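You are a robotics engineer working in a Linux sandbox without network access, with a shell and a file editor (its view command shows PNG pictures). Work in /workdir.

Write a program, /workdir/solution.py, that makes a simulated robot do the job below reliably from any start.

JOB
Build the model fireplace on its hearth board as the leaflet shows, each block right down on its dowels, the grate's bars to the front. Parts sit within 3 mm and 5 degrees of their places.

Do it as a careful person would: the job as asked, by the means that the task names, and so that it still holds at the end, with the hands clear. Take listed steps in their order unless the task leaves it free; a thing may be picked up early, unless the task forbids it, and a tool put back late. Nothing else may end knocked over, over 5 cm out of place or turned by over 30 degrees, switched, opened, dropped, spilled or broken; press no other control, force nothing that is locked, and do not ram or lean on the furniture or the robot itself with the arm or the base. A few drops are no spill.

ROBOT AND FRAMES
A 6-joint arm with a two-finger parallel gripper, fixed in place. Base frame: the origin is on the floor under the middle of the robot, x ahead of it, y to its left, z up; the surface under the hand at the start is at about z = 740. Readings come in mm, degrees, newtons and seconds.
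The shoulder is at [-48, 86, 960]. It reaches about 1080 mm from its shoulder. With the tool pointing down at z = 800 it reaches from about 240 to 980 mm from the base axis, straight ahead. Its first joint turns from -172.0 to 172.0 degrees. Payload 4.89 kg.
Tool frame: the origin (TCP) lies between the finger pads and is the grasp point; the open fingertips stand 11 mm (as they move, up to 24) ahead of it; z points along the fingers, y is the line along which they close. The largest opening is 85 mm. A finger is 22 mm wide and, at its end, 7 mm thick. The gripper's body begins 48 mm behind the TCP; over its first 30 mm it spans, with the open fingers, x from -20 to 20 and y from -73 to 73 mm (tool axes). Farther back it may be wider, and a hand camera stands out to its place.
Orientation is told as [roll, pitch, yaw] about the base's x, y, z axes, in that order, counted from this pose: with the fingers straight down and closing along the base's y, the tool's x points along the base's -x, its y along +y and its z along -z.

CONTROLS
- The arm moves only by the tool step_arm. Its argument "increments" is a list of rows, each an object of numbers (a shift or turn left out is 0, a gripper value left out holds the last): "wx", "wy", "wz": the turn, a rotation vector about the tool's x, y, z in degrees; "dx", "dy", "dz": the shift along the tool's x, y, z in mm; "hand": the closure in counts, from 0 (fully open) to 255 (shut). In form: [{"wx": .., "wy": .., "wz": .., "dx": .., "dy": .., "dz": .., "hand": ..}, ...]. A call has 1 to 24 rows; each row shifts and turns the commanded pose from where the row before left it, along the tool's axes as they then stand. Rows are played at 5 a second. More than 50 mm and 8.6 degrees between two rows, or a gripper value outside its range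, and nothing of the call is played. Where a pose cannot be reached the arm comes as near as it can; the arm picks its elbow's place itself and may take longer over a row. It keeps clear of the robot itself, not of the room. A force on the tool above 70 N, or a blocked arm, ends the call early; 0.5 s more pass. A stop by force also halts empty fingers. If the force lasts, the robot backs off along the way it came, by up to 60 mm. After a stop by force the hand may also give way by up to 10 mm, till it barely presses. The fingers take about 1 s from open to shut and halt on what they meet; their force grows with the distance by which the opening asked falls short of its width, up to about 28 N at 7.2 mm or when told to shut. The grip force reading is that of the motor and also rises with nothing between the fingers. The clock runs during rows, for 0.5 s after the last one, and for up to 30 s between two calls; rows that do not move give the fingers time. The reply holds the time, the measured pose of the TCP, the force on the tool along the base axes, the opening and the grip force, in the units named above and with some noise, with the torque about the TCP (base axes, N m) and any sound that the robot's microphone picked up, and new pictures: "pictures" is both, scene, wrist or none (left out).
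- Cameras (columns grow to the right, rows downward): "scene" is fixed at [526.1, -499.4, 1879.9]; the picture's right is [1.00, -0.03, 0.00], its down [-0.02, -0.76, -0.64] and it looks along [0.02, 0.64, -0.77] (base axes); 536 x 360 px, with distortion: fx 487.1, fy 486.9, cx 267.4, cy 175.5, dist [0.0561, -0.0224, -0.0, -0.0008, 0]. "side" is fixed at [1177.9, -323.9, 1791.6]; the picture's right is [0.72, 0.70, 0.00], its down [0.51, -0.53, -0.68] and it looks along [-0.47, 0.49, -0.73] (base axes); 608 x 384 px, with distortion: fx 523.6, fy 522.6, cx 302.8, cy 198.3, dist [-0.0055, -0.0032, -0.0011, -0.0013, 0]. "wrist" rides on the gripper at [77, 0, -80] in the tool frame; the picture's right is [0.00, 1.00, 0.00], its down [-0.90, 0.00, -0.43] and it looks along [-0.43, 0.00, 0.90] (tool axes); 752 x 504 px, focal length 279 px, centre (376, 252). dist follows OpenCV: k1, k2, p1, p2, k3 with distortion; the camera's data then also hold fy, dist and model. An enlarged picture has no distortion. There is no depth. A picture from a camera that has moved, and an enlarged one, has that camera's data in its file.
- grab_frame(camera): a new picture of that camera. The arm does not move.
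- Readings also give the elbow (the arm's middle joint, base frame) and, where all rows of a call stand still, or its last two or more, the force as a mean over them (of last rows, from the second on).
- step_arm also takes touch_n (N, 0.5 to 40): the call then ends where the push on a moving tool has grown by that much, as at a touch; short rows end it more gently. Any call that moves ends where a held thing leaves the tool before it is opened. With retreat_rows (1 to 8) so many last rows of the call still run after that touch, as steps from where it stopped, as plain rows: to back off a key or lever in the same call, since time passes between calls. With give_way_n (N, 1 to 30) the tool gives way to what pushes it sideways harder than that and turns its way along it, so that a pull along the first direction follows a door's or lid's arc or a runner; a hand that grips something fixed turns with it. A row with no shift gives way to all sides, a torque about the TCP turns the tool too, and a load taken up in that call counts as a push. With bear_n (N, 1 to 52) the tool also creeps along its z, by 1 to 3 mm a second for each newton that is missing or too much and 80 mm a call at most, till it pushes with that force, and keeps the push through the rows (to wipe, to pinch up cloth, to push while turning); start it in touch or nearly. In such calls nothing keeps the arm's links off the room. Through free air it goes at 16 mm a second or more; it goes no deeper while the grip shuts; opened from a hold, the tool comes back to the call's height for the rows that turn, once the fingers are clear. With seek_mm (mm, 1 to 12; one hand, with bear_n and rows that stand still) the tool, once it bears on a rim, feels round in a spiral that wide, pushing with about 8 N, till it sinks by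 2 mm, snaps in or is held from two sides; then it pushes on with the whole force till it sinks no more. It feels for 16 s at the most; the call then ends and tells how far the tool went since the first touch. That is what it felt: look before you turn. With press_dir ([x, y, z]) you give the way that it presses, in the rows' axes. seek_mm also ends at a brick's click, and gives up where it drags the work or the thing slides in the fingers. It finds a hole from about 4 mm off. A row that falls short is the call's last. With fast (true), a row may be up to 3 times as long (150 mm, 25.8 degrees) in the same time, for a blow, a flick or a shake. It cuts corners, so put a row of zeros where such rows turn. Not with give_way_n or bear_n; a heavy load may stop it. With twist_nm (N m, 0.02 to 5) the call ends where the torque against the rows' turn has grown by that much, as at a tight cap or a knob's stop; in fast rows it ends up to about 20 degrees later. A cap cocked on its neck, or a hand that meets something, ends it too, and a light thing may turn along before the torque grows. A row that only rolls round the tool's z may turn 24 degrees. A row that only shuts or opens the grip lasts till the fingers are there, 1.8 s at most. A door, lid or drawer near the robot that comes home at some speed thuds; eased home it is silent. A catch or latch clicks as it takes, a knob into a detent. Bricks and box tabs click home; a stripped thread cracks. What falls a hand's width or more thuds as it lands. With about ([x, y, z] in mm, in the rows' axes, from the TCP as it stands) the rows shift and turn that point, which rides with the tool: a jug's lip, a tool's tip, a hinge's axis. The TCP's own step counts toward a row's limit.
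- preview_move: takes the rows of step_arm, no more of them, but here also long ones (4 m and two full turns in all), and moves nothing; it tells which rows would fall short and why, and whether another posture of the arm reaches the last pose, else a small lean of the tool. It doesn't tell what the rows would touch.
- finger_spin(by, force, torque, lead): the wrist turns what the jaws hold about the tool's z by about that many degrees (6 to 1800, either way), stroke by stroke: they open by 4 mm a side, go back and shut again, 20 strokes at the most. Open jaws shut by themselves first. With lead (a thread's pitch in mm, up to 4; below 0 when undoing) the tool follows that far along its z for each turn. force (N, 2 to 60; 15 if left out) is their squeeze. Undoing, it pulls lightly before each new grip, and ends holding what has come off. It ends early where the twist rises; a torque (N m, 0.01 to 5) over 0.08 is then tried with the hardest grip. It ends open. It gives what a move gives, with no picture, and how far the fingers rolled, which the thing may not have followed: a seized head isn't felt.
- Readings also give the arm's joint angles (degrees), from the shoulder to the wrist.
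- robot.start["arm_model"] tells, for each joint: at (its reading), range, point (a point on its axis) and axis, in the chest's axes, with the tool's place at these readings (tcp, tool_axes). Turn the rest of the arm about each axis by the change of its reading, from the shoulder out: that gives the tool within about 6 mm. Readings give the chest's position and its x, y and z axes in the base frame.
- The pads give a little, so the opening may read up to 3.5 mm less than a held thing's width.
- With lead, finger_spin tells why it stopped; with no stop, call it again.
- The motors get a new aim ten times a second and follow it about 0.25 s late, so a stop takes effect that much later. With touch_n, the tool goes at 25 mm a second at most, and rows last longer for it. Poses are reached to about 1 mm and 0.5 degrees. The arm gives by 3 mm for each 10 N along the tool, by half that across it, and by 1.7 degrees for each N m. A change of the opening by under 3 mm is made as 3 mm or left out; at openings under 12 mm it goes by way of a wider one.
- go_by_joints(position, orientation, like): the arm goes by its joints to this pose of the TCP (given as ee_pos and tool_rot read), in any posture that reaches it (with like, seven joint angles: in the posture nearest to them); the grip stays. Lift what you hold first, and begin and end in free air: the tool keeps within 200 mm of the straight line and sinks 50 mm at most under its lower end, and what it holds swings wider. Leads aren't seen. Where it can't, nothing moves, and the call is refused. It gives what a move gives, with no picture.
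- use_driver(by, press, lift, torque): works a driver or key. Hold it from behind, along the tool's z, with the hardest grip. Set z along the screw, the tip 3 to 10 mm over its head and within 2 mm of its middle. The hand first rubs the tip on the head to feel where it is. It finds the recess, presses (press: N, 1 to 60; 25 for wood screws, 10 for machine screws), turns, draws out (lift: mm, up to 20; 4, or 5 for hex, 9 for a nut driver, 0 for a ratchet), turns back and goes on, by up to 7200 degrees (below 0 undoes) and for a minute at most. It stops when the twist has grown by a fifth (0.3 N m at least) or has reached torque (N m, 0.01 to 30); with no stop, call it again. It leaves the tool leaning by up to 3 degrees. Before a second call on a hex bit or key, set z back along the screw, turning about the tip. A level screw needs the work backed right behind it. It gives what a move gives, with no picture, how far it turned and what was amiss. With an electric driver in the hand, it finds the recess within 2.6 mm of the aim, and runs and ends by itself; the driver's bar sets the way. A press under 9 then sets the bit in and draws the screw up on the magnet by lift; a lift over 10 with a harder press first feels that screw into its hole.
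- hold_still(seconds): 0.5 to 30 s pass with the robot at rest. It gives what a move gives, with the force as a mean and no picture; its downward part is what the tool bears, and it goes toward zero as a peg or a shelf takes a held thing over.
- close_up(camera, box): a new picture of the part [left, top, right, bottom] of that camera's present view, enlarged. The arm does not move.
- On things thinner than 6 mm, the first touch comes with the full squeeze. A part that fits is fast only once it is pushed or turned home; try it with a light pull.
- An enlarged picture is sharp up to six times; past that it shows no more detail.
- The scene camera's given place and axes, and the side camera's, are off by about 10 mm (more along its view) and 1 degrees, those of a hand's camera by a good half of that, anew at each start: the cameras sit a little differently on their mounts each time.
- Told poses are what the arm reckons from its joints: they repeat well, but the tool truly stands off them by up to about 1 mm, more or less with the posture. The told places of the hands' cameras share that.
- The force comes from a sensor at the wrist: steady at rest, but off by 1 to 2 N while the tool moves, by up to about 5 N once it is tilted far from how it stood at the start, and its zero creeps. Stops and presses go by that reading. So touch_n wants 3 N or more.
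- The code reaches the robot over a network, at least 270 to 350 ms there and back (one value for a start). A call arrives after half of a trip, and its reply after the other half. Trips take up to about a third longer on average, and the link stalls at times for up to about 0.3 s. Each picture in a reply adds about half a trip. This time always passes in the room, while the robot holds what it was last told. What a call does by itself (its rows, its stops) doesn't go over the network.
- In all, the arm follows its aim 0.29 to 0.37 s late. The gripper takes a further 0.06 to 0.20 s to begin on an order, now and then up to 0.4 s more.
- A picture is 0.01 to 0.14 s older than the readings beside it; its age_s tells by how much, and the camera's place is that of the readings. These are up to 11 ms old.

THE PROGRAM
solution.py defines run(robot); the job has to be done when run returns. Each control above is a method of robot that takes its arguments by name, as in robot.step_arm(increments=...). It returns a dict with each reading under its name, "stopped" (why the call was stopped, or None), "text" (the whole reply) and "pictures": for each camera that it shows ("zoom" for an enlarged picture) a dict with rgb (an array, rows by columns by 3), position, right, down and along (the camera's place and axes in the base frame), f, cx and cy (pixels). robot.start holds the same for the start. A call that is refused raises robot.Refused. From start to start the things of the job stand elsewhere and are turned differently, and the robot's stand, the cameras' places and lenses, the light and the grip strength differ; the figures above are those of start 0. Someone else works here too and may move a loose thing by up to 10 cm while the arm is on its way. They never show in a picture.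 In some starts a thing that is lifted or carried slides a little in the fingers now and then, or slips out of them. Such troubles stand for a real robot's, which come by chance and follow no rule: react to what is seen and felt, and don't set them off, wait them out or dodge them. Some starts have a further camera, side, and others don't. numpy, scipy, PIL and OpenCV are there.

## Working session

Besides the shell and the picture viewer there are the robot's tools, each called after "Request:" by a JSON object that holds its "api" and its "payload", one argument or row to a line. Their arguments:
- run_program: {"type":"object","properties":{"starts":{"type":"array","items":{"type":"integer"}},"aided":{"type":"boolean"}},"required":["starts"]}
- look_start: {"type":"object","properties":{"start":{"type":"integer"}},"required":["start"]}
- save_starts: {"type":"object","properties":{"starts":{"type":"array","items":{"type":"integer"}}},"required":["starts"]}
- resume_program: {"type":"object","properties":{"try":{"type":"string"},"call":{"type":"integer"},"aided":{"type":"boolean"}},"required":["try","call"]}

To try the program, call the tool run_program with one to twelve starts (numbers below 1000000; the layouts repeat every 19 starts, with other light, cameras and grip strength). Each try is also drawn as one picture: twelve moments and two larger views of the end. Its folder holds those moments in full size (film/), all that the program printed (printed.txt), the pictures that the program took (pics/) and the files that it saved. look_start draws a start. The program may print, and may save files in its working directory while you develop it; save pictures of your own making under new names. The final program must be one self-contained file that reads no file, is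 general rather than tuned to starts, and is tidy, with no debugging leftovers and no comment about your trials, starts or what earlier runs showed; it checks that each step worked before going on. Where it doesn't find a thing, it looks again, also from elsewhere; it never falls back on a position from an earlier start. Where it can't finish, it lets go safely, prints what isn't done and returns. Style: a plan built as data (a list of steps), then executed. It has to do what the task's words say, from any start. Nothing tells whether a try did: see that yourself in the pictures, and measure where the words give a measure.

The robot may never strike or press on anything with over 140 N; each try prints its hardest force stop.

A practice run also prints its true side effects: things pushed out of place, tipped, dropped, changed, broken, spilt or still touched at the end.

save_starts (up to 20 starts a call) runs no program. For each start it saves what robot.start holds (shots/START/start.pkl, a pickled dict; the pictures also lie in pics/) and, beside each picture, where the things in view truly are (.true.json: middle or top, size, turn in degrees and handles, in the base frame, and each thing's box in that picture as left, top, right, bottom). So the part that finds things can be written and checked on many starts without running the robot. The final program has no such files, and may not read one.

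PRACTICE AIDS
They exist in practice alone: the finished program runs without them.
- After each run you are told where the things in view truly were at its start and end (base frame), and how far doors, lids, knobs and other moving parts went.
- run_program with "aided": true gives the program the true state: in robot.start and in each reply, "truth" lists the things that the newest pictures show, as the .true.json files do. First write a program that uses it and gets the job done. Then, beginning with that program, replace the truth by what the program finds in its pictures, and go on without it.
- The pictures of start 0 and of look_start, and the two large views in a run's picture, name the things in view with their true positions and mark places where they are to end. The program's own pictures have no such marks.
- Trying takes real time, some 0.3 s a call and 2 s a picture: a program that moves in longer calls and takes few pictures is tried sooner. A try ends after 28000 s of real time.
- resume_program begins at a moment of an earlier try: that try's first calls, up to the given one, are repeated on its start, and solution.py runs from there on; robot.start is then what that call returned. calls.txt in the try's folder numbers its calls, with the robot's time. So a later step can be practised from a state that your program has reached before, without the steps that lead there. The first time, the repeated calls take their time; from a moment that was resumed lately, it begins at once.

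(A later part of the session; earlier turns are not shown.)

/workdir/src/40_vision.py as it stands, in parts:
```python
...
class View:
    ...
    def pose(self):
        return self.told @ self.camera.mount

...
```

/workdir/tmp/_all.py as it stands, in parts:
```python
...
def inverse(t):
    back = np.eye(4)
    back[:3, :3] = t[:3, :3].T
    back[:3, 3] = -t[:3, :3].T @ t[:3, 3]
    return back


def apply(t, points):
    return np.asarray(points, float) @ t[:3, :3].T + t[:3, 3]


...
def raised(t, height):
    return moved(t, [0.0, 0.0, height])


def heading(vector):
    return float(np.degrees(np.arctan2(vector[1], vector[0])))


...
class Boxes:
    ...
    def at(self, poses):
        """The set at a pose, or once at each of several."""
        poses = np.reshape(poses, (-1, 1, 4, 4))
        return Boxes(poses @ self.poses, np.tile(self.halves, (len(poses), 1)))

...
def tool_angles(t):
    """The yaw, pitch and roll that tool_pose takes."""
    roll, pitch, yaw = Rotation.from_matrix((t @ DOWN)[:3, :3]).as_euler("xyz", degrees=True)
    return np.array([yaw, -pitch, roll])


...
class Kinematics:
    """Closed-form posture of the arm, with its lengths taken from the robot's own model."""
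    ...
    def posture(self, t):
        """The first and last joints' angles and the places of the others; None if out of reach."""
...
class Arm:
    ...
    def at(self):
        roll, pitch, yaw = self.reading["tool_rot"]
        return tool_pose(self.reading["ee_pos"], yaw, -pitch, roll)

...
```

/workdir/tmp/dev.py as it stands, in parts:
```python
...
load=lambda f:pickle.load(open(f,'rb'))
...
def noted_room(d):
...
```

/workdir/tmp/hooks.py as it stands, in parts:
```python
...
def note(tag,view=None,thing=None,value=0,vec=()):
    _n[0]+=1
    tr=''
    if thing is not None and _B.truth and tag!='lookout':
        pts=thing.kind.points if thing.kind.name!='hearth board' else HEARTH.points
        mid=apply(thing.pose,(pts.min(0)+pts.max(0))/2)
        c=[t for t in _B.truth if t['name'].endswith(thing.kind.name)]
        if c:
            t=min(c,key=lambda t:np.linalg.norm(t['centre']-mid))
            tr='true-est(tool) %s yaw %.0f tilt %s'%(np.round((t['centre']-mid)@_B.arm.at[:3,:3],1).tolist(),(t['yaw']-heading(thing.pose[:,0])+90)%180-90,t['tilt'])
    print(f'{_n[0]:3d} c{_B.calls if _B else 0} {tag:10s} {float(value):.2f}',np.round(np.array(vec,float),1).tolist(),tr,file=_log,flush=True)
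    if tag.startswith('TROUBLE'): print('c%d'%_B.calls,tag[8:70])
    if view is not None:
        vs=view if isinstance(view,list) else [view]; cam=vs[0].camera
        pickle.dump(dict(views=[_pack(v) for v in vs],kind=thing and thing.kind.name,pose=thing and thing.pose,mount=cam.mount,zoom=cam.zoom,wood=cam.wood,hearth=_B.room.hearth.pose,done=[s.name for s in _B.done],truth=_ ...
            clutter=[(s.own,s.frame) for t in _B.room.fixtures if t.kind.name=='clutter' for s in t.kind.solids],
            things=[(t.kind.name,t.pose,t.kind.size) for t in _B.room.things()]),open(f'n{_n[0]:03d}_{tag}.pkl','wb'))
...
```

Request:
{"api": "run_program", "payload": {
  "starts": [3,8,9,10,11,12,13,14],
  "aided": true
}}

```text
start 3: the program ran to its end; ended at 390 s after 173 calls; force stops 0; side effects: none; picture: runs/019_start3/film.png
truly, at the start (base frame, mm): hearth board middle [691.0, 308.0, 762.0], turned 113.0 degrees; log rack middle [443.0, 697.0, 751.0], turned -51.0 degrees; brick pier middle [437.0, 559.0, 782.0], turned 161.0 degrees; log rack middle [899.0, 122.0, 751.0], turned 18.0 degrees; brick pier middle [890.0, 42.0, 782.0], turned -170.0 degrees; fire grate middle [476.0, 501.0, 750.0], turned 171.0 degrees; chimney breast middle [762.0, 80.0, 779.0], turned -134.0 degrees; brick wall panel middle [590.0, 650.0, 779.0], turned -35.0 degrees; brick lintel middle [1086.0, 211.0, 751.0], turned -43.0 degrees; wide chimney block middle [586.0, 510.0, 771.0], turned -21.0 degrees; slim chimney block middle [950.0, 190.0, 772.0], turned -134.0 degrees; chimney coping middle [376.0, 602.0, 749.0], turned 166.0 degrees; chimney pot middle [1042.0, 165.0, 751.0], turned -98.0 degrees
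truly, at the end (base frame, mm): hearth board middle [691.0, 308.0, 762.0], turned 113.0 degrees; log rack middle [682.0, 266.0, 793.0], turned 114.0 degrees; brick pier middle [437.0, 559.0, 782.0], turned 161.0 degrees; log rack middle [845.0, 151.0, 751.0], turned 113.0 degrees; brick pier middle [890.0, 42.0, 782.0], turned -170.0 degrees; fire grate middle [672.0, 303.0, 787.0], turned 96.0 degrees; chimney breast middle [762.0, 80.0, 779.0], turned -134.0 degrees; brick wall panel middle [590.0, 650.0, 779.0], turned -35.0 degrees; brick lintel middle [1086.0, 211.0, 751.0], turned -43.0 degrees; wide chimney block middle [586.0, 510.0, 771.0], turned -21.0 degrees; slim chimney block middle [950.0, 190.0, 772.0], turned -134.0 degrees; chimney coping middle [376.0, 602.0, 749.0], turned 166.0 degrees; chimney pot middle [1042.0, 165.0, 751.0], turned -98.0 degrees
truly, parts that move: door lever turns from 0 (shut) to 40 (open) degrees: -0 at the start, -0 to -0 on the way, -0 at the end
c71 let fall
c117 stopped in row 4: the force on the tool changed by as much as 
LOST log rack
calls 173 t 389.0 real 373

start 8: the program ran to its end; ended at 1333 s after 609 calls; force stops 0; side effects: none; picture: runs/019_start8/film.png
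truly, at the start (base frame, mm): hearth board middle [648.0, 234.0, 762.0], turned -63.0 degrees; log rack middle [300.0, 530.0, 751.0], turned 123.0 degrees; brick pier middle [482.0, 187.0, 782.0], turned 59.0 degrees; log rack middle [964.0, -79.0, 751.0], turned 102.0 degrees; brick pier middle [758.0, -82.0, 782.0], turned -24.0 degrees; fire grate middle [374.0, 464.0, 750.0], turned -94.0 degrees; chimney breast middle [819.0, 85.0, 779.0], turned 47.0 degrees; brick wall panel middle [510.0, 540.0, 779.0], turned -63.0 degrees; brick lintel middle [953.0, 110.0, 751.0], turned -29.0 degrees; wide chimney block middle [491.0, 402.0, 771.0], turned -133.0 degrees; slim chimney block middle [846.0, 0.0, 772.0], turned 37.0 degrees; chimney coping middle [286.0, 418.0, 749.0], turned -88.0 degrees; chimney pot middle [889.0, -57.0, 751.0], turned -94.0 degrees; leaflet middle [770.0, 388.0, 885.0], turned -45.0 degrees
truly, at the end (base frame, mm): hearth board middle [648.0, 234.0, 762.0], turned -63.0 degrees; log rack middle [683.0, 199.0, 788.0], turned -63.0 degrees; brick pier middle [702.0, 177.0, 819.0], turned 117.0 degrees; log rack middle [641.0, 284.0, 788.0], turned -63.0 degrees; brick pier middle [633.0, 312.0, 819.0], turned -63.0 degrees; fire grate middle [665.0, 244.0, 787.0], turned -63.0 degrees; chimney breast middle [656.0, 238.0, 816.0], turned -63.0 degrees; brick wall panel middle [685.0, 253.0, 816.0], turned -63.0 degrees; brick lintel middle [667.0, 245.0, 866.0], turned -63.0 degrees; wide chimney block middle [667.0, 245.0, 901.0], turned -63.0 degrees; slim chimney block middle [668.0, 245.0, 957.0], turned 117.0 degrees; chimney coping middle [668.0, 244.0, 991.0], turned -63.0 degrees; chimney pot middle [668.0, 244.0, 1005.0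], turned -63.0 degrees; leaflet middle [770.0, 388.0, 885.0], turned -45.0 degrees
truly, parts that move: door lever turns from 0 (shut) to 40 (open) degrees: -0 at the start, -0 to -0 on the way, -0 at the end
c148 let fall
c358 let fall
c435 let fall
c503 the chimney pot is no longer where it was
c547 let fall
The fireplace is built.
calls 609 t 1332.9 real 1220

start 9: the program ran to its end; ended at 693 s after 286 calls; force stops 0; side effects: none; picture: runs/019_start9/film.png
truly, at the start (base frame, mm): hearth board middle [548.0, 393.0, 762.0], turned -46.0 degrees; log rack middle [375.0, 522.0, 751.0], turned -45.0 degrees; brick pier middle [480.0, 682.0, 782.0], turned -116.0 degrees; log rack middle [712.0, 150.0, 751.0], turned -164.0 degrees; brick pier middle [858.0, 267.0, 782.0], turned -158.0 degrees; fire grate middle [289.0, 425.0, 750.0], turned 60.0 degrees; chimney breast middle [524.0, 229.0, 779.0], turned -144.0 degrees; brick wall panel middle [510.0, 744.0, 779.0], turned -48.0 degrees; brick lintel middle [810.0, 191.0, 751.0], turned -32.0 degrees; wide chimney block middle [357.0, 598.0, 771.0], turned -26.0 degrees; slim chimney block middle [649.0, 220.0, 772.0], turned -163.0 degrees; chimney coping middle [351.0, 389.0, 749.0], turned -96.0 degrees; chimney pot middle [794.0, 47.0, 751.0], turned -21.0 degrees; leaflet middle [687.0, 503.0, 885.0], turned -43.0 degrees
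truly, at the end (base frame, mm): hearth board middle [548.0, 393.0, 762.0], turned -46.0 degrees; log rack middle [526.0, 438.0, 788.0], turned -46.0 degrees; brick pier middle [480.0, 682.0, 782.0], turned -116.0 degrees; log rack middle [592.0, 371.0, 788.0], turned -46.0 degrees; brick pier middle [858.0, 267.0, 782.0], turned -158.0 degrees; fire grate middle [562.0, 407.0, 787.0], turned -47.0 degrees; chimney breast middle [494.0, 306.0, 777.0], turned -40.0 degrees; brick wall panel middle [510.0, 744.0, 779.0], turned -48.0 degrees; brick lintel middle [810.0, 191.0, 751.0], turned -32.0 degrees; wide chimney block middle [357.0, 598.0, 771.0], turned -26.0 degrees; slim chimney block middle [649.0, 220.0, 772.0], turned -163.0 degrees; chimney coping middle [351.0, 389.0, 749.0], turned -96.0 degrees; chimney pot middle [794.0, 47.0, 751.0], turned -21.0 degrees; masking tape middle [1047.0, 156.0, 752.0], turned -135.0 degrees
truly, parts that move: door lever turns from 0 (shut) to 40 (open) degrees: -0 at the start, -0 to -0 on the way, -0 at the end
c92 let fall
c153 the chimney breast is not in the fingers
c197 let fall
c229 the chimney breast is not in sight
LOST chimney breast
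calls 286 t 692.2 real 608

start 10: the program ran to its end; ended at 1666 s after 721 calls; force stops 0; side effects: none; picture: runs/019_start10/film.png
truly, at the start (base frame, mm): hearth board middle [552.0, 299.0, 762.0], turned -47.0 degrees; log rack middle [169.0, 469.0, 751.0], turned -57.0 degrees; brick pier middle [452.0, 223.0, 782.0], turned 167.0 degrees; log rack middle [866.0, 126.0, 751.0], turned 113.0 degrees; brick pier middle [848.0, -27.0, 782.0], turned 64.0 degrees; fire grate middle [435.0, 438.0, 750.0], turned 35.0 degrees; chimney breast middle [776.0, 191.0, 779.0], turned 56.0 degrees; brick wall panel middle [392.0, 602.0, 779.0], turned -35.0 degrees; brick lintel middle [903.0, 233.0, 751.0], turned -48.0 degrees; wide chimney block middle [380.0, 395.0, 771.0], turned -51.0 degrees; slim chimney block middle [778.0, 84.0, 772.0], turned -158.0 degrees; chimney coping middle [304.0, 565.0, 749.0], turned 160.0 degrees; chimney pot middle [624.0, 21.0, 751.0], turned -162.0 degrees
truly, at the end (base frame, mm): hearth board middle [552.0, 300.0, 762.0], turned -47.0 degrees; log rack middle [530.0, 345.0, 788.0], turned -47.0 degrees; brick pier middle [620.0, 259.0, 819.0], turned -47.0 degrees; log rack middle [595.0, 275.0, 788.0], turned -47.0 degrees; brick pier middle [516.0, 370.0, 819.0], turned 133.0 degrees; fire grate middle [566.0, 313.0, 787.0], turned -47.0 degrees; chimney breast middle [558.0, 305.0, 816.0], turned -47.0 degrees; brick wall panel middle [583.0, 328.0, 816.0], turned -47.0 degrees; brick lintel middle [568.0, 315.0, 866.0], turned -47.0 degrees; wide chimney block middle [568.0, 315.0, 901.0], turned 133.0 degrees; slim chimney block middle [568.0, 315.0, 957.0], turned 133.0 degrees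; chimney coping middle [568.0, 315.0, 991.0], turned 133.0 degrees; chimney pot middle [568.0, 315.0, 1005.0], turned -168.0 degrees; leaflet middle [686.0, 473.0, 885.0], turned -45.0 degrees
c115 let fall
c190 let fall
c321 let fall
c430 let fall
c465 the fingers met something on their way to the wide chimney blo
solution.py:1836: UserWarning: Gimbal lock detected. Setting third angle to zero since it is not possible to uniquely determine all angles.
  self.advance(step)
c627 let fall
The fireplace is built.
calls 721 t 1665.7 real 1453

start 11: the program ran to its end; ended at 1482 s after 589 calls; force stops 1, the hardest at 74 N; side effects: fp pier1 is still touched; picture: runs/019_start11/film.png
truly, at the start (base frame, mm): hearth board middle [620.0, 259.0, 762.0], turned 141.0 degrees; log rack middle [480.0, 214.0, 751.0], turned 161.0 degrees; brick pier middle [438.0, 559.0, 782.0], turned 142.0 degrees; log rack middle [665.0, 53.0, 751.0], turned -22.0 degrees; brick pier middle [834.0, -94.0, 782.0], turned 18.0 degrees; fire grate middle [439.0, 278.0, 750.0], turned 42.0 degrees; chimney breast middle [519.0, 138.0, 779.0], turned 113.0 degrees; brick wall panel middle [521.0, 477.0, 779.0], turned -40.0 degrees; brick lintel middle [1013.0, 80.0, 751.0], turned -137.0 degrees; wide chimney block middle [445.0, 452.0, 771.0], turned -39.0 degrees; slim chimney block middle [886.0, 57.0, 772.0], turned 87.0 degrees; chimney coping middle [535.0, 567.0, 749.0], turned -105.0 degrees; chimney pot middle [833.0, 167.0, 751.0], turned 166.0 degrees
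truly, at the end (base frame, mm): hearth board middle [620.0, 259.0, 762.0], turned 141.0 degrees; log rack middle [647.0, 216.0, 788.0], turned 141.0 degrees; brick pier middle [272.0, 628.0, 824.0], turned -90.0 degrees; log rack middle [574.0, 275.0, 788.0], turned 141.0 degrees; brick pier middle [665.0, 193.0, 819.0], turned -39.0 degrees; fire grate middle [608.0, 243.0, 787.0], turned 141.0 degrees; chimney breast middle [615.0, 252.0, 816.0], turned 141.0 degrees; brick wall panel middle [521.0, 477.0, 779.0], turned -40.0 degrees; brick lintel middle [1013.0, 80.0, 751.0], turned -137.0 degrees; wide chimney block middle [445.0, 452.0, 771.0], turned -39.0 degrees; slim chimney block middle [886.0, 57.0, 772.0], turned 87.0 degrees; chimney coping middle [535.0, 567.0, 749.0], turned -105.0 degrees; chimney pot middle [833.0, 167.0, 751.0], turned 166.0 degrees; glue bottle middle [432.0, 715.0, 827.0], turned -34.0 degrees; door lever middle [-24.0, 432.0, 1021.0], turned to -0.0 degrees (shut 0.0, open 40.0)
truly, parts that move: door lever turns from 0 (shut) to 40 (open) degrees: -0 at the start, -0 to -0 on the way, -0 at the end
c93 let fall
c192 let fall
solution.py:1836: UserWarning: Gimbal lock detected. Setting third angle to zero since it is not possible to uniquely determine all angles.
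  self.advance(step)
c296 stopped in row 3: the arm was blocked; the commanded pose is n
c298 stopped in row 2: the arm was blocked; the commanded pose is n
c300 stopped in row 8: the arm was blocked; the commanded pose is n
c330 the right pier is not in sight
c363 a move was refused: row 1 steps farther than a row can; nothin
c396 the right pier is not in sight
c426 the right pier is not in sight
c457 the right pier is not in sight
c488 the right pier is not in sight
c526 stopped in row 22: the force on the tool passed its limit at 7
c557 the right pier is not in sight
c588 the right pier is not in sight
Not done: right pier, wall panel, lintel, wide chimney block, slim chimney block, coping, chimney pot
calls 589 t 1471.0 real 1529

start 12: the program ran to its end; ended at 1226 s after 562 calls; force stops 0; side effects: none; picture: runs/019_start12/film.png
truly, at the start (base frame, mm): hearth board middle [593.0, 303.0, 762.0], turned 148.0 degrees; log rack middle [275.0, 597.0, 751.0], turned 110.0 degrees; brick pier middle [381.0, 383.0, 782.0], turned -142.0 degrees; log rack middle [750.0, 190.0, 751.0], turned -133.0 degrees; brick pier middle [778.0, 124.0, 782.0], turned -142.0 degrees; fire grate middle [380.0, 305.0, 750.0], turned -137.0 degrees; chimney breast middle [857.0, 160.0, 779.0], turned 22.0 degrees; brick wall panel middle [442.0, 570.0, 779.0], turned -39.0 degrees; brick lintel middle [949.0, 99.0, 751.0], turned -126.0 degrees; wide chimney block middle [363.0, 493.0, 771.0], turned -10.0 degrees; slim chimney block middle [715.0, 102.0, 772.0], turned -68.0 degrees; chimney coping middle [272.0, 467.0, 749.0], turned -63.0 degrees; chimney pot middle [486.0, 156.0, 751.0], turned -144.0 degrees
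truly, at the end (base frame, mm): hearth board middle [593.0, 303.0, 762.0], turned 148.0 degrees; log rack middle [624.0, 265.0, 788.0], turned 148.0 degrees; brick pier middle [516.0, 325.0, 819.0], turned 148.0 degrees; log rack middle [544.0, 315.0, 788.0], turned 148.0 degrees; brick pier middle [645.0, 244.0, 819.0], turned 149.0 degrees; fire grate middle [582.0, 286.0, 787.0], turned 148.0 degrees; chimney breast middle [589.0, 296.0, 816.0], turned 148.0 degrees; brick wall panel middle [571.0, 268.0, 816.0], turned -32.0 degrees; brick lintel middle [580.0, 284.0, 866.0], turned 148.0 degrees; wide chimney block middle [581.0, 284.0, 901.0], turned -32.0 degrees; slim chimney block middle [581.0, 284.0, 957.0], turned -32.0 degrees; chimney coping middle [581.0, 285.0, 991.0], turned -32.0 degrees; chimney pot middle [581.0, 285.0, 1005.0], turned -100.0 degrees; leaflet middle [734.0, 423.0, 885.0], turned -45.0 degrees
truly, parts that move: door lever turns from 0 (shut) to 40 (open) degrees: -0 at the start, -0 to -0 on the way, -0 at the end
c84 something has been moved
c328 let fall
c391 something has been moved
c501 let fall
The fireplace is built.
calls 562 t 1224.9 real 1130

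start 13: the program ran to its end; ended at 855 s after 377 calls; force stops 0; side effects: none; picture: runs/019_start13/film.png
truly, at the start (base frame, mm): hearth board middle [619.0, 415.0, 762.0], turned -55.0 degrees; log rack middle [235.0, 557.0, 751.0], turned -74.0 degrees; brick pier middle [463.0, 321.0, 782.0], turned -25.0 degrees; log rack middle [600.0, 221.0, 751.0], turned -169.0 degrees; brick pier middle [757.0, 63.0, 782.0], turned 159.0 degrees; fire grate middle [419.0, 517.0, 750.0], turned -58.0 degrees; chimney breast middle [810.0, 300.0, 779.0], turned -140.0 degrees; brick wall panel middle [487.0, 656.0, 779.0], turned -42.0 degrees; brick lintel middle [977.0, 250.0, 751.0], turned -148.0 degrees; wide chimney block middle [429.0, 585.0, 771.0], turned 134.0 degrees; slim chimney block middle [921.0, 118.0, 772.0], turned -102.0 degrees; chimney coping middle [314.0, 671.0, 749.0], turned 43.0 degrees; chimney pot middle [739.0, 170.0, 751.0], turned 95.0 degrees
truly, at the end (base frame, mm): hearth board middle [619.0, 415.0, 762.0], turned -55.0 degrees; log rack middle [605.0, 464.0, 788.0], turned -55.0 degrees; brick pier middle [594.0, 490.0, 819.0], turned -55.0 degrees; log rack middle [660.0, 385.0, 788.0], turned -55.0 degrees; brick pier middle [681.0, 366.0, 819.0], turned 125.0 degrees; fire grate middle [636.0, 426.0, 787.0], turned -55.0 degrees; chimney breast middle [626.0, 420.0, 816.0], turned -55.0 degrees; brick wall panel middle [764.0, 455.0, 804.0], turned -137.0 degrees; brick lintel middle [977.0, 250.0, 751.0], turned -148.0 degrees; wide chimney block middle [429.0, 585.0, 771.0], turned 134.0 degrees; slim chimney block middle [921.0, 118.0, 772.0], turned -102.0 degrees; chimney coping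 middle [314.0, 671.0, 749.0], turned 43.0 degrees; chimney pot middle [739.0, 170.0, 751.0], turned 95.0 degrees; masking tape middle [1117.0, 156.0, 752.0], turned -135.0 degrees
truly, parts that move: door lever turns from 0 (shut) to 40 (open) degrees: -0 at the start, -0 to -0 on the way, -0 at the end
c48 let fall
c122 let fall
c306 let fall
c329 the wall panel is not in sight
LOST wall panel
calls 377 t 854.6 real 731

start 14: the program ran to its end; ended at 736 s after 302 calls; force stops 0; side effects: none; picture: runs/019_start14/film.png
truly, at the start (base frame, mm): hearth board middle [668.0, 230.0, 762.0], turned -69.0 degrees; log rack middle [487.0, 430.0, 751.0], turned 127.0 degrees; brick pier middle [382.0, 410.0, 782.0], turned -9.0 degrees; log rack middle [510.0, 170.0, 751.0], turned -163.0 degrees; brick pier middle [856.0, -76.0, 782.0], turned 101.0 degrees; fire grate middle [412.0, 310.0, 750.0], turned -179.0 degrees; chimney breast middle [756.0, 3.0, 779.0], turned -162.0 degrees; brick wall panel middle [541.0, 484.0, 779.0], turned -71.0 degrees; brick lintel middle [1020.0, 121.0, 751.0], turned 56.0 degrees; wide chimney block middle [628.0, 536.0, 771.0], turned 118.0 degrees; slim chimney block middle [905.0, -17.0, 772.0], turned 21.0 degrees; chimney coping middle [275.0, 478.0, 749.0], turned 4.0 degrees; chimney pot middle [911.0, -171.0, 751.0], turned -103.0 degrees
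truly, at the end (base frame, mm): hearth board middle [668.0, 230.0, 762.0], turned -69.0 degrees; log rack middle [699.0, 192.0, 788.0], turned -70.0 degrees; brick pier middle [382.0, 410.0, 782.0], turned -9.0 degrees; log rack middle [666.0, 279.0, 788.0], turned -70.0 degrees; brick pier middle [865.0, -107.0, 782.0], turned 71.0 degrees; fire grate middle [686.0, 238.0, 787.0], turned -69.0 degrees; chimney breast middle [844.0, -51.0, 766.0], turned -108.0 degrees; brick wall panel middle [541.0, 484.0, 779.0], turned -71.0 degrees; brick lintel middle [1020.0, 121.0, 751.0], turned 56.0 degrees; wide chimney block middle [628.0, 536.0, 771.0], turned 118.0 degrees; slim chimney block middle [931.0, -33.0, 772.0], turned 69.0 degrees; chimney coping middle [275.0, 478.0, 749.0], turned 4.0 degrees; chimney pot middle [911.0, -171.0, 751.0], turned -103.0 degrees
truly, parts that move: door lever turns from 0 (shut) to 40 (open) degrees: -0 at the start, -0 to -0 on the way, -0 at the end
c71 let fall
c146 let fall
c221 let fall
c248 the chimney breast is not in sight
LOST chimney breast
calls 302 t 735.7 real 633
```

```bash
cd /workdir
for s in 3 8 9 10 11 12 13 14; do echo "== $s"; grep -E "DROPPED|LANDED|TROUBLE [^l]|stop c" runs/019_start$s/log.txt | sed -E 's/ +0.00 \[\]//; s/the commanded pose is now the measured one//; s/, / /g; s/\.[0-9]+//g; s/ chimney//; s/ brick//' | cut -c1-120 | awk '{k=$3 $4 $5 $6 $7; if (k!=p) print; p=k}' | head -16; done
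```

```text
== 3
 18 c71 DROPPED log rack row 29/31 0 [-38 24 79] 
 22 c102 LANDED log rack 259 [-34 15 54 90] 
 23 c102 LANDED log rack 1 [-252 -117 11 0] 
 31 c117 TROUBLE stopped in row 4: the force on the tool changed by as much as was asked; the commanded pose now lies on
 36 c147 LANDED log rack 204 [-34 25 53 90] 
== 8
 46 c148 DROPPED pier row 1/22 0 [303 -40 29] 
 50 c179 LANDED pier 3 [-33 -169 42 0] 
 51 c179 LANDED pier 3 [328 -43 42 0] 
116 c358 DROPPED slim block row 0/22 0 [295 71 29] 
120 c390 LANDED slim block 4 [295 53 32 0] 
139 c435 DROPPED coping row 17/27 0 [-34 -97 121] 
143 c465 LANDED coping 3 [-36 -102 9 0] 
158 c503 TROUBLE the pot is no longer where it was 
166 c547 DROPPED pot row 5/24 0 [208 134 22] 
170 c579 LANDED pot 0 [229 130 11 0] 
== 9
 27 c92 DROPPED log rack row 2/17 0 [269 -33 53] 
 31 c123 LANDED log rack 0 [-47 15 48 0] 
 32 c123 LANDED log rack 1 [274 -38 11 0] 
 46 c153 TROUBLE the breast is not in the fingers 
 54 c197 DROPPED breast row 8/19 0 [33 -115 29] 
 58 c229 LANDED breast 999 [25 -99 37 72] 
 59 c229 TROUBLE the breast is not in sight 
 62 c261 LANDED breast 999 [25 -99 37 72] 
== 10
 36 c115 DROPPED breast row 0/15 0 [221 83 29] 
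 40 c145 LANDED breast 6 [220 101 39 0] 
 57 c190 DROPPED pier row 8/11 0 [-69 -22 88] 
 61 c223 LANDED pier 3 [-60 -143 10 90] 
 62 c223 LANDED pier 4 [440 -5 42 0] 
 97 c321 DROPPED wall panel row 3/20 0 [-246 91 29] 
101 c346 LANDED wall panel 1 [-245 99 39 0] 
131 c430 DROPPED wide block row 11/16 0 [-95 3 179] 
135 c457 LANDED wide block 3 [-171 11 30 163] 
139 c465 TROUBLE the fingers met something on their way to the wide block 
194 c627 DROPPED coping row 15/23 0 [-104 3 181] 
198 c658 LANDED coping 3 [-175 2 9 0] 
== 11
 27 c93 DROPPED log rack row 0/26 0 [-160 130 22] 
 31 c124 LANDED log rack 0 [-47 15 48 0] 
 32 c124 LANDED log rack 0 [-165 128 11 0] 
 58 c192 DROPPED pier row 16/29 0 [124 34 71] 
 62 c224 LANDED pier 3 [153 137 26 90] 
 63 c224 LANDED pier 3 [-388 139 42 0] 
    stop c296: stopped in row 3: the arm was blocked;  
 89 c296 TROUBLE stopped in row 3: the arm was blocked;  
    stop c298: stopped in row 2: the arm was blocked;  
 90 c298 TROUBLE stopped in row 2: the arm was blocked;  
    stop c300: stopped in row 8: the arm was blocked;  
 91 c300 TROUBLE stopped in row 8: the arm was blocked;  
 94 c330 LANDED pier 585 [502 -68 84 85] 
 95 c330 LANDED pier 3 [-76 22 79 0] 
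 96 c330 TROUBLE the right pier is not in sight 
 99 c361 LANDED pier 587 [504 -69 84 85] 
== 12
 24 c84 TROUBLE something has been moved 
100 c328 DROPPED wide block row 1/17 0 [267 -33 29] 
104 c357 LANDED wide block 3 [288 -45 30 0] 
120 c391 TROUBLE something has been moved 
152 c501 DROPPED pot row 8/16 0 [7 126 193] 
156 c530 LANDED pot 1 [8 125 10 0] 
== 13
  9 c48 DROPPED fire grate row 6/14 0 [-64 -99 42] 
 13 c87 LANDED fire grate 3 [-66 -105 9 0] 
 28 c122 DROPPED log rack row 9/17 0 [-132 -109 25] 
 32 c152 LANDED log rack 0 [-164 -125 10 0] 
 33 c152 LANDED log rack 0 [148 -127 10 0] 
 90 c306 DROPPED wall panel row 14/16 0 [-24 40 150] 
 94 c329 LANDED wall panel 999 [50 141 63 90] 
 95 c329 TROUBLE the wall panel is not in sight 
 98 c355 LANDED wall panel 999 [50 141 63 90] 
== 14
 18 c71 DROPPED log rack row 0/13 0 [-9 -160 22] 
 22 c111 LANDED log rack 0 [-250 -99 11 0] 
 23 c111 LANDED log rack 1 [-3 -166 11 0] 
 38 c146 DROPPED log rack row 1/22 0 [-221 -103 23] 
 42 c186 LANDED log rack 0 [-224 -105 11 0] 
 43 c186 LANDED log rack 1 [-46 15 48 0] 
 58 c221 DROPPED breast row 3/18 0 [201 77 113] 
 62 c248 LANDED breast 999 [325 65 26 90] 
 63 c248 TROUBLE the breast is not in sight 
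 66 c274 LANDED breast 999 [325 65 26 90] 
```

```bash
cd /workdir && sed -n '62,96p' runs/019_start11/log.txt | sed -E 's/true-est\(tool\)//; s/the commanded pose is now the measured one//; s/, / /g' | cut -c1-150; grep -n "^29[3-9] \|^30[01] \|^52[56] " runs/019_start11/calls.txt | tr '\n' ';'
```

```text
 62 c224 LANDED brick pier 3.79 [153.6 137.5 26.1 90.0] 
 63 c224 LANDED brick pier 3.54 [-388.1 139.6 42.1 0.0] 
 64 c224 == left pier 1.00 [-90.0 -0.0 0.0 0.0 0.0 75.7 50.0 51.3 0.0 0.0 10.0] 
 65 c227 lookout    0.00 [] 
 66 c229 pre        0.97 [0.6 0.6 0.0 0.0 0.0 0.2]  [0.1 0.4 0.2] yaw -0 tilt 0
 67 c232 grip       -0.10 [0.5 0.3 0.6 -0.1 0.2 0.2] 
 68 c233 gripped    0.00 []  [0.4 -0.1 0.4] yaw -0 tilt 0
 69 c236 held       0.74 [0.0 0.0 0.0 0.0 0.0 0.0]  [-0.4 0.4 -0.1] yaw 0 tilt 0
 70 c237 hearth     0.69 [0.2 -0.3 0.0 0.0 0.0 -0.1]  [0.2 0.0 -0.1] yaw 0 tilt 0
 71 c243 push       4.00 [0.3 0.0 0.0] 
 72 c244 held       0.78 [0.0 0.0 0.0 0.0 0.0 0.0]  [-0.1 0.2 0.5] yaw 0 tilt 0
 73 c247 placed     0.96 [0.4 -0.0 0.0 0.0 0.0 0.3]  [-0.0 -0.1 0.2] yaw -0 tilt 0
 74 c256 press      20.00 [-0.0 0.1] 
 75 c256 == right pier 0.00 [0.0 -90.0 -90.0 -0.0 24.7 38.8 43.2 43.2 0.0 10.0 0.0] 
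 76 c259 lookout    0.00 [] 
 77 c261 pre        0.99 [0.4 0.0 0.4 -0.0 -0.3 -0.0]  [-0.1 -0.1 0.6] yaw 0 tilt 90
 78 c264 grip       -0.10 [0.1 0.2 -1.1 -0.1 0.1 0.2] 
 79 c265 gripped    0.00 []  [-0.1 0.1 -0.1] yaw 0 tilt 90
 80 c268 held       0.94 [0.0 0.0 0.0 0.0 0.0 0.0]  [-0.5 0.0 0.7] yaw -0 tilt 90
 81 c273 stand      1.00 [0.2] 
 82 c275 == right pier 0.00 [90.0 -61.0 -0.0 0.0 27.0 42.5 43.2 80.4 0.0 10.0 0.0] 
 83 c278 lookout    0.00 [] 
 84 c280 pre        0.75 [-0.6 0.0 -0.2 -0.0 0.3 0.0]  [-0.3 -0.2 0.9] yaw -0 tilt 90
 85 c283 grip       -0.10 [0.4 -0.5 -0.2 -0.0 0.1 -0.2] 
 86 c284 gripped    0.00 []  [-1.2 0.6 0.5] yaw -0 tilt 90
 87 c288 held       0.67 [0.0 0.0 0.0 0.0 0.0 0.0]  [-0.2 -0.0 0.7] yaw 0 tilt 0
 88 c294 stand      1.00 [1.0] 
    stop c296: stopped in row 3: the arm was blocked;  
 89 c296 TROUBLE stopped in row 3: the arm was blocked;  0.00 [] 
    stop c298: stopped in row 2: the arm was blocked;  
 90 c298 TROUBLE stopped in row 2: the arm was blocked;  0.00 [] 
    stop c300: stopped in row 8: the arm was blocked;  
 91 c300 TROUBLE stopped in row 8: the arm was blocked;  0.00 [] 
 92 c317 survey     0.00 [9.7 6.2 8.8 6.7 7.2 7.9 8.6 9.2] 
 93 c330 survey     1.00 [9.4 6.3 8.8 6.7 7.2 7.9 8.6 9.2] 
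293:293 613.3 s step_arm;294:294 615.5 s step_arm;295:295 616.7 s step_arm;296:296 618.0 s step_arm;297:297 619.5 s step_arm;298:298 620.6 s step_arm;299:299 621.7 s step_arm;300:300 624.0 s step_arm;301:301 625.0 s step_arm;525:525 1286.5 s step_arm;526:526 1287.6 s step_arm;
```

View /workdir/runs/019_start11/film.png

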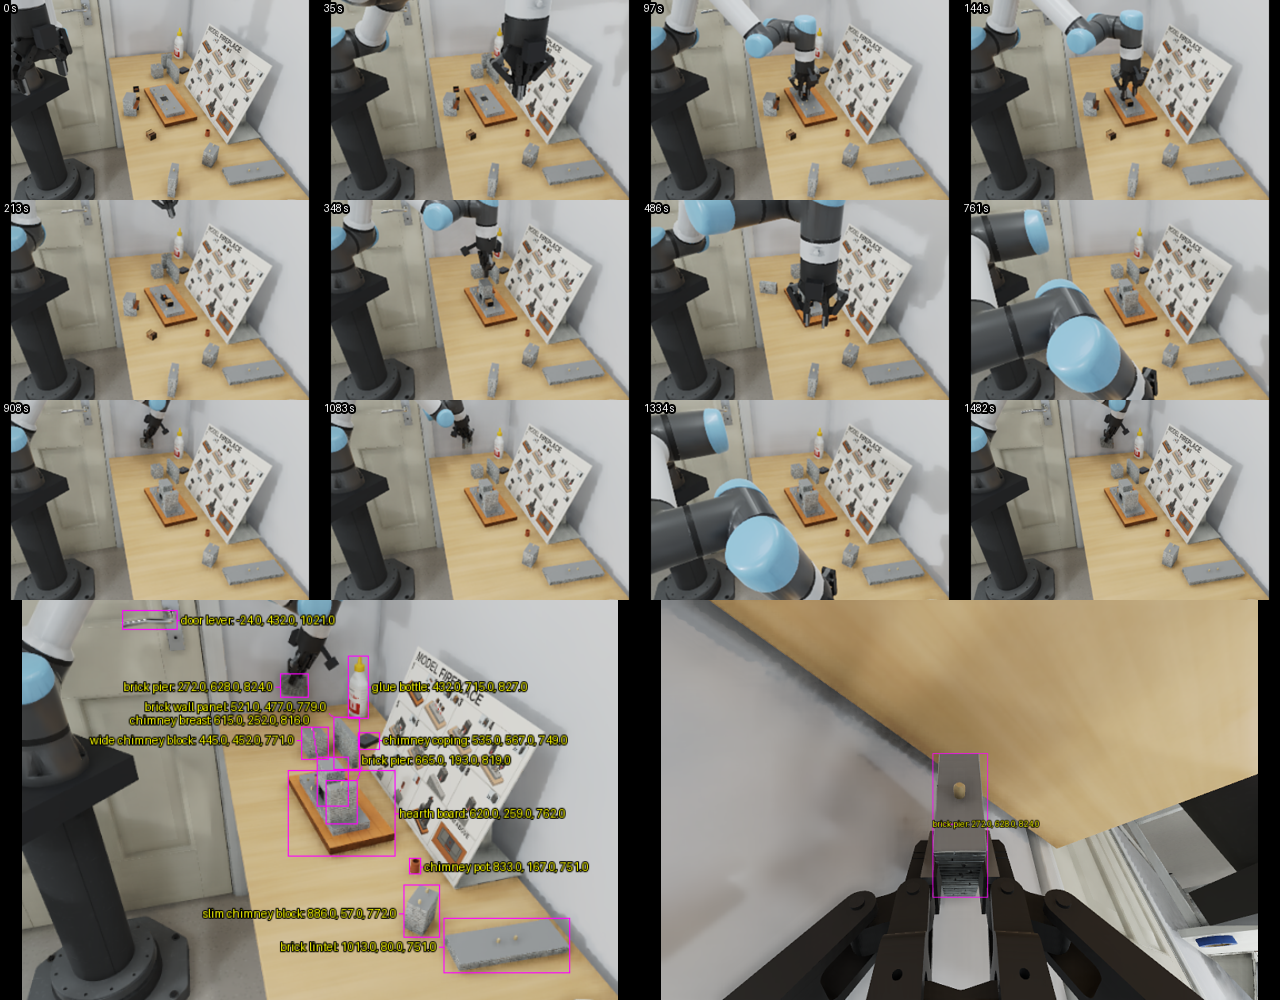

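```bash
cd /workdir && cat > tmp/t28.py <<'E'
exec(open('/workdir/tmp/dev.py').read())
d=load('runs/019_start11/n087_held.pkl'); room=noted_room(d); at=d['views'][0][1][1]
st=load('runs/019_start11/start.pkl'); k=Kinematics(st); print(at[:3,3],tool_angles(at)); print(st['arm_model']['range'],st['chest position'],k.origin)
for h in (-80,-40,0,40):
    p=k.posture(raised(at,h)); print(h,p and (round(p['turn']),round(p['roll']),np.array(p['joints']).round().tolist(),p['across']@at[:3,2]))
E
python3 tmp/t28.py; ls runs/019_start11/film runs/019_start11/pics | head -30 | tr '\n' ' '
```

```text
[329.6 366.4 862.3] [135.2 -60.9   0.3]
[[-170.0, 170.0], [-95.0, 112.0], [0.0, 0.0], [2.0, 164.0], [-66.0, 273.0], [-170.0, 170.0], [-175.0, 175.0]] [0.0, -0.1, 960.0] [ 60.   -0.1 960. ]
-80 (62, -57, [[179.0, 225.0, 1300.0], [258.0, 376.0, 947.0], [139.0, 438.0, 947.0], [181.0, 516.0, 900.0]], np.float64(-0.8339383486716168))
-40 (62, -57, [[163.0, 196.0, 1323.0], [258.0, 376.0, 987.0], [139.0, 438.0, 987.0], [181.0, 516.0, 940.0]], np.float64(-0.8339383486716168))
0 (62, -57, [[148.0, 167.0, 1341.0], [258.0, 376.0, 1027.0], [139.0, 438.0, 1027.0], [181.0, 516.0, 980.0]], np.float64(-0.8339383486716168))
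40 (62, -57, [[134.0, 140.0, 1354.0], [258.0, 376.0, 1067.0], [139.0, 438.0, 1067.0], [181.0, 516.0, 1020.0]], np.float64(-0.8339383486716168))
runs/019_start11/film: 00_0s.png 01_35s.png 02_97s.png 03_144s.png 04_213s.png 05_348s.png 06_486s.png 07_761s.png 08_908s.png 09_1083s.png 10_1334s.png 11_1482s.png  runs/019_start11/pics: 000_scene.json 000_scene.png 000_side.json 000_side.png 000_wrist.json 000_wrist.png 003_zoom.json 003_zoom.png 006_zoom.json 006_zoom.png 008_zoom.json 008_zoom.png 012_zoom.json 012_zoom.png 015_zoom.json 
```

```bash
cd /workdir && cat > solution.py <<'E'
import numpy as np
def run(robot):
    print(robot.start['text'][:600])
    r=robot.start
    for k in range(3):
        r=robot.step_arm(increments=[dict(dx=13.1,dz=-7.3)]*3 if k<2 else [dict(dz=-15)]*3, pictures='both' if k==0 else 'none')
        print(r['text'][:520].replace('\n','; '))
E
```

```text
(no output)
```

Request:
{"api": "resume_program", "payload": {
  "try": "019_start11",
  "call": 295
}}

```text
start 11: the program ran to its end; ended at 622 s after 3 calls; force stops 0; side effects: none; picture: runs/020_start11/film.png
truly, at the start (base frame, mm): hearth board middle [620.0, 259.0, 762.0], turned 141.0 degrees; log rack middle [480.0, 214.0, 751.0], turned 161.0 degrees; brick pier middle [438.0, 559.0, 782.0], turned 142.0 degrees; log rack middle [665.0, 53.0, 751.0], turned -22.0 degrees; brick pier middle [834.0, -94.0, 782.0], turned 18.0 degrees; fire grate middle [439.0, 278.0, 750.0], turned 42.0 degrees; chimney breast middle [519.0, 138.0, 779.0], turned 113.0 degrees; brick wall panel middle [521.0, 477.0, 779.0], turned -40.0 degrees; brick lintel middle [1013.0, 80.0, 751.0], turned -137.0 degrees; wide chimney block middle [445.0,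 452.0, 771.0], turned -39.0 degrees; slim chimney block middle [886.0, 57.0, 772.0], turned 87.0 degrees; chimney coping middle [535.0, 567.0, 749.0], turned -105.0 degrees; chimney pot middle [833.0, 167.0, 751.0], turned 166.0 degrees
truly, at the end (base frame, mm): hearth board middle [620.0, 259.0, 762.0], turned 141.0 degrees; log rack middle [647.0, 216.0, 788.0], turned 141.0 degrees; brick pier middle [349.0, 347.0, 782.0], turned -134.0 degrees; log rack middle [574.0, 275.0, 788.0], turned 141.0 degrees; brick pier middle [665.0, 193.0, 819.0], turned -39.0 degrees; fire grate middle [608.0, 243.0, 787.0], turned 141.0 degrees; chimney breast middle [615.0, 252.0, 816.0], turned 141.0 degrees; brick wall panel middle [521.0, 477.0, 779.0], turned -40.0 degrees; brick lintel middle [1013.0, 80.0, 751.0], turned -137.0 degrees; wide chimney block middle [445.0, 452.0, 771.0], turned -39.0 degrees; slim chimney block middle [886.0, 57.0, 772.0], turned 87.0 degrees; chimney coping middle [535.0, 567.0, 749.0], turned -105.0 degrees; chimney pot middle [833.0, 167.0, 751.0], turned 166.0 degrees; glue bottle middle [431.0, 714.0, 827.0], turned -35.0 degrees; door lever middle [-24.0, 432.0, 1021.0], turned to -0.0 degrees (shut 0.0, open 40.0)
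truly, parts that move: door lever turns from 0 (shut) to 40 (open) degrees: -0 at the start, -0 to -0 on the way, -0 at the end
time_s: 616.7
ee_pos: [329.6, 366.9, 782.9]
tool_rot: [-0.3, 60.9, 134.8]
force: [3.5, -2.0, 3.9]
mean force: [3.38, -1.77, 4.15]
torque: [0.45, 0.63, -0.15]
width: 26.9
grip_force: 0.0
joint angles: [62.3, 36.7, 0.0, 117.5, 126.2, 146.5, -57.3]
elbow: [171.8, 228.2, 1301.2]
joints allow a turn about the tool's z of: [230.0, -110.0]
the wrist leant on something, up to 18 N
chest position: [0.3, -0.3, 960.0]
chest axes: [[1.0, 0.0, -0.0004], [0.0, 1.0, 0.0002], [0.0004, -0.0002, 1.0]]
time_s: 617.9; ee_pos: [328.7, 366.1, 788.0]; tool_rot: [-0.3, 60.9, 134.8]; force: [2.6, -0.8, 3.3]; torque: [0.3, 0.51, -0.18]; width: 26.9; grip_force: 0.0; joint angles: [62.4, 35.9, 0.0, 117.8, 125.8, 146.6, -57.4]; elbow: [170.1, 224.0, 1304.1]; joints allow a turn about the tool's z of: [230.0, -110.0]; the wrist leant on something, up to 28 N; chest position: [0.2, -0.2, 960.0]; chest axes: [[1.0, 0.0, -0.0002], [0.0, 1.0, 0.0001], [0.0002, -0.0001, 1.0]]; stops so far: 1; stopped in row 3: the arm was blocked; the comma
time_s: 619.5; ee_pos: [328.6, 366.0, 794.6]; tool_rot: [-0.3, 60.9, 134.8]; force: [2.3, -1.9, 3.9]; torque: [0.42, 0.54, -0.08]; width: 26.9; grip_force: 0.1; joint angles: [62.4, 35.1, 0.0, 117.8, 125.0, 146.6, -57.4]; elbow: [167.0, 220.0, 1307.9]; joints allow a turn about the tool's z of: [230.0, -110.0]; the wrist leant on something, up to 50 N; chest position: [0.0, -0.2, 960.0]; chest axes: [[1.0, 0.0, 0.0], [0.0, 1.0, 0.0002], [0.0, -0.0002, 1.0]]; stops so far: 2; stopped in row 3: the arm was blocked; the commanded p
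time_s: 621.4; ee_pos: [335.3, 356.0, 795.6]; tool_rot: [0.8, 61.0, 135.5]; force: [3.0, -1.8, 3.9]; torque: [0.42, 0.59, -0.13]; width: 26.9; grip_force: 0.1; joint angles: [61.1, 34.6, 0.0, 119.0, 126.5, 147.0, -59.0]; elbow: [171.1, 215.1, 1310.1]; joints allow a turn about the tool's z of: [230.0, -110.0]; the wrist leant on something, up to 54 N; chest position: [0.0, -0.1, 960.0]; chest axes: [[1.0, 0.0, 0.0], [0.0, 1.0, 0.0], [0.0, 0.0, 1.0]]; hardest press of base, trunk or arm so far: 53 N; stops so far: 3; stopped in ro
```

```bash
cd /workdir && cat >> tmp/t28.py <<'E'
T=inverse(room.table.pose); print(room.table.kind.size, heading(room.table.pose[:,0]))
print('joints local',apply(T,k.posture(raised(at,-80))['joints']).round()); print('lever',apply(T,[-24,432,1021]),'base',apply(T,[0,0,960]))
for s,(tab,*_) in sorted(load('tmp/tables.pkl').items()) if 0 else []: print(s)
import json
for s in range(19):
    for f in glob.glob(f'shots/{s}/pics/*.true.json'):
        L=json.load(open(f)); L=L if isinstance(L,list) else L.get('things',L)
        names={t['name']:t for t in L}
        if 'door lever' in names: print(s,names['door lever'].get('centre'),names['door lever'].get('size'),[t['name'] for t in L if t['name'] not in KINDS]); break
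E
python3 tmp/t28.py | tail -22; python3 -c "
import cv2,glob
a=[cv2.resize(cv2.imread(f),(600,400)) for f in sorted(glob.glob('/workdir/runs/020_start11/pics/*.png'))[-3:]+['/workdir/runs/020_start11/film/'+sorted(__import__('os').listdir('/workdir/runs/020_start11/film'))[-1]]]
import numpy as np; print(len(a)); cv2.imwrite('/workdir/tmp/o.png',np.vstack([np.hstack(a[:2]),np.hstack(a[-2:])]))"
```

```text
[329.6 366.4 862.3] [135.2 -60.9   0.3]
[[-170.0, 170.0], [-95.0, 112.0], [0.0, 0.0], [2.0, 164.0], [-66.0, 273.0], [-170.0, 170.0], [-175.0, 175.0]] [0.0, -0.1, 960.0] [ 60.   -0.1 960. ]
-80 (62, -57, [[179.0, 225.0, 1300.0], [258.0, 376.0, 947.0], [139.0, 438.0, 947.0], [181.0, 516.0, 900.0]], np.float64(-0.8339383486716168))
-40 (62, -57, [[163.0, 196.0, 1323.0], [258.0, 376.0, 987.0], [139.0, 438.0, 987.0], [181.0, 516.0, 940.0]], np.float64(-0.8339383486716168))
0 (62, -57, [[148.0, 167.0, 1341.0], [258.0, 376.0, 1027.0], [139.0, 438.0, 1027.0], [181.0, 516.0, 980.0]], np.float64(-0.8339383486716168))
40 (62, -57, [[134.0, 140.0, 1354.0], [258.0, 376.0, 1067.0], [139.0, 438.0, 1067.0], [181.0, 516.0, 1020.0]], np.float64(-0.8339383486716168))
(1203.8363037109375, 474.4008483886719, 0) -44.81337356567385
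joints local [[-354. -356.  560.]
 [-404. -194.  207.]
 [-532. -233.  207.]
 [-557. -149.  160.]]
lever [-643.16 -352.5   281.05] base [-321.67 -642.05  220.05]
0 [-130.0, 609.0, 1021.0] None ['door lever']
15 [-24.0, 432.0, 1021.0] None ['door lever']
3
```

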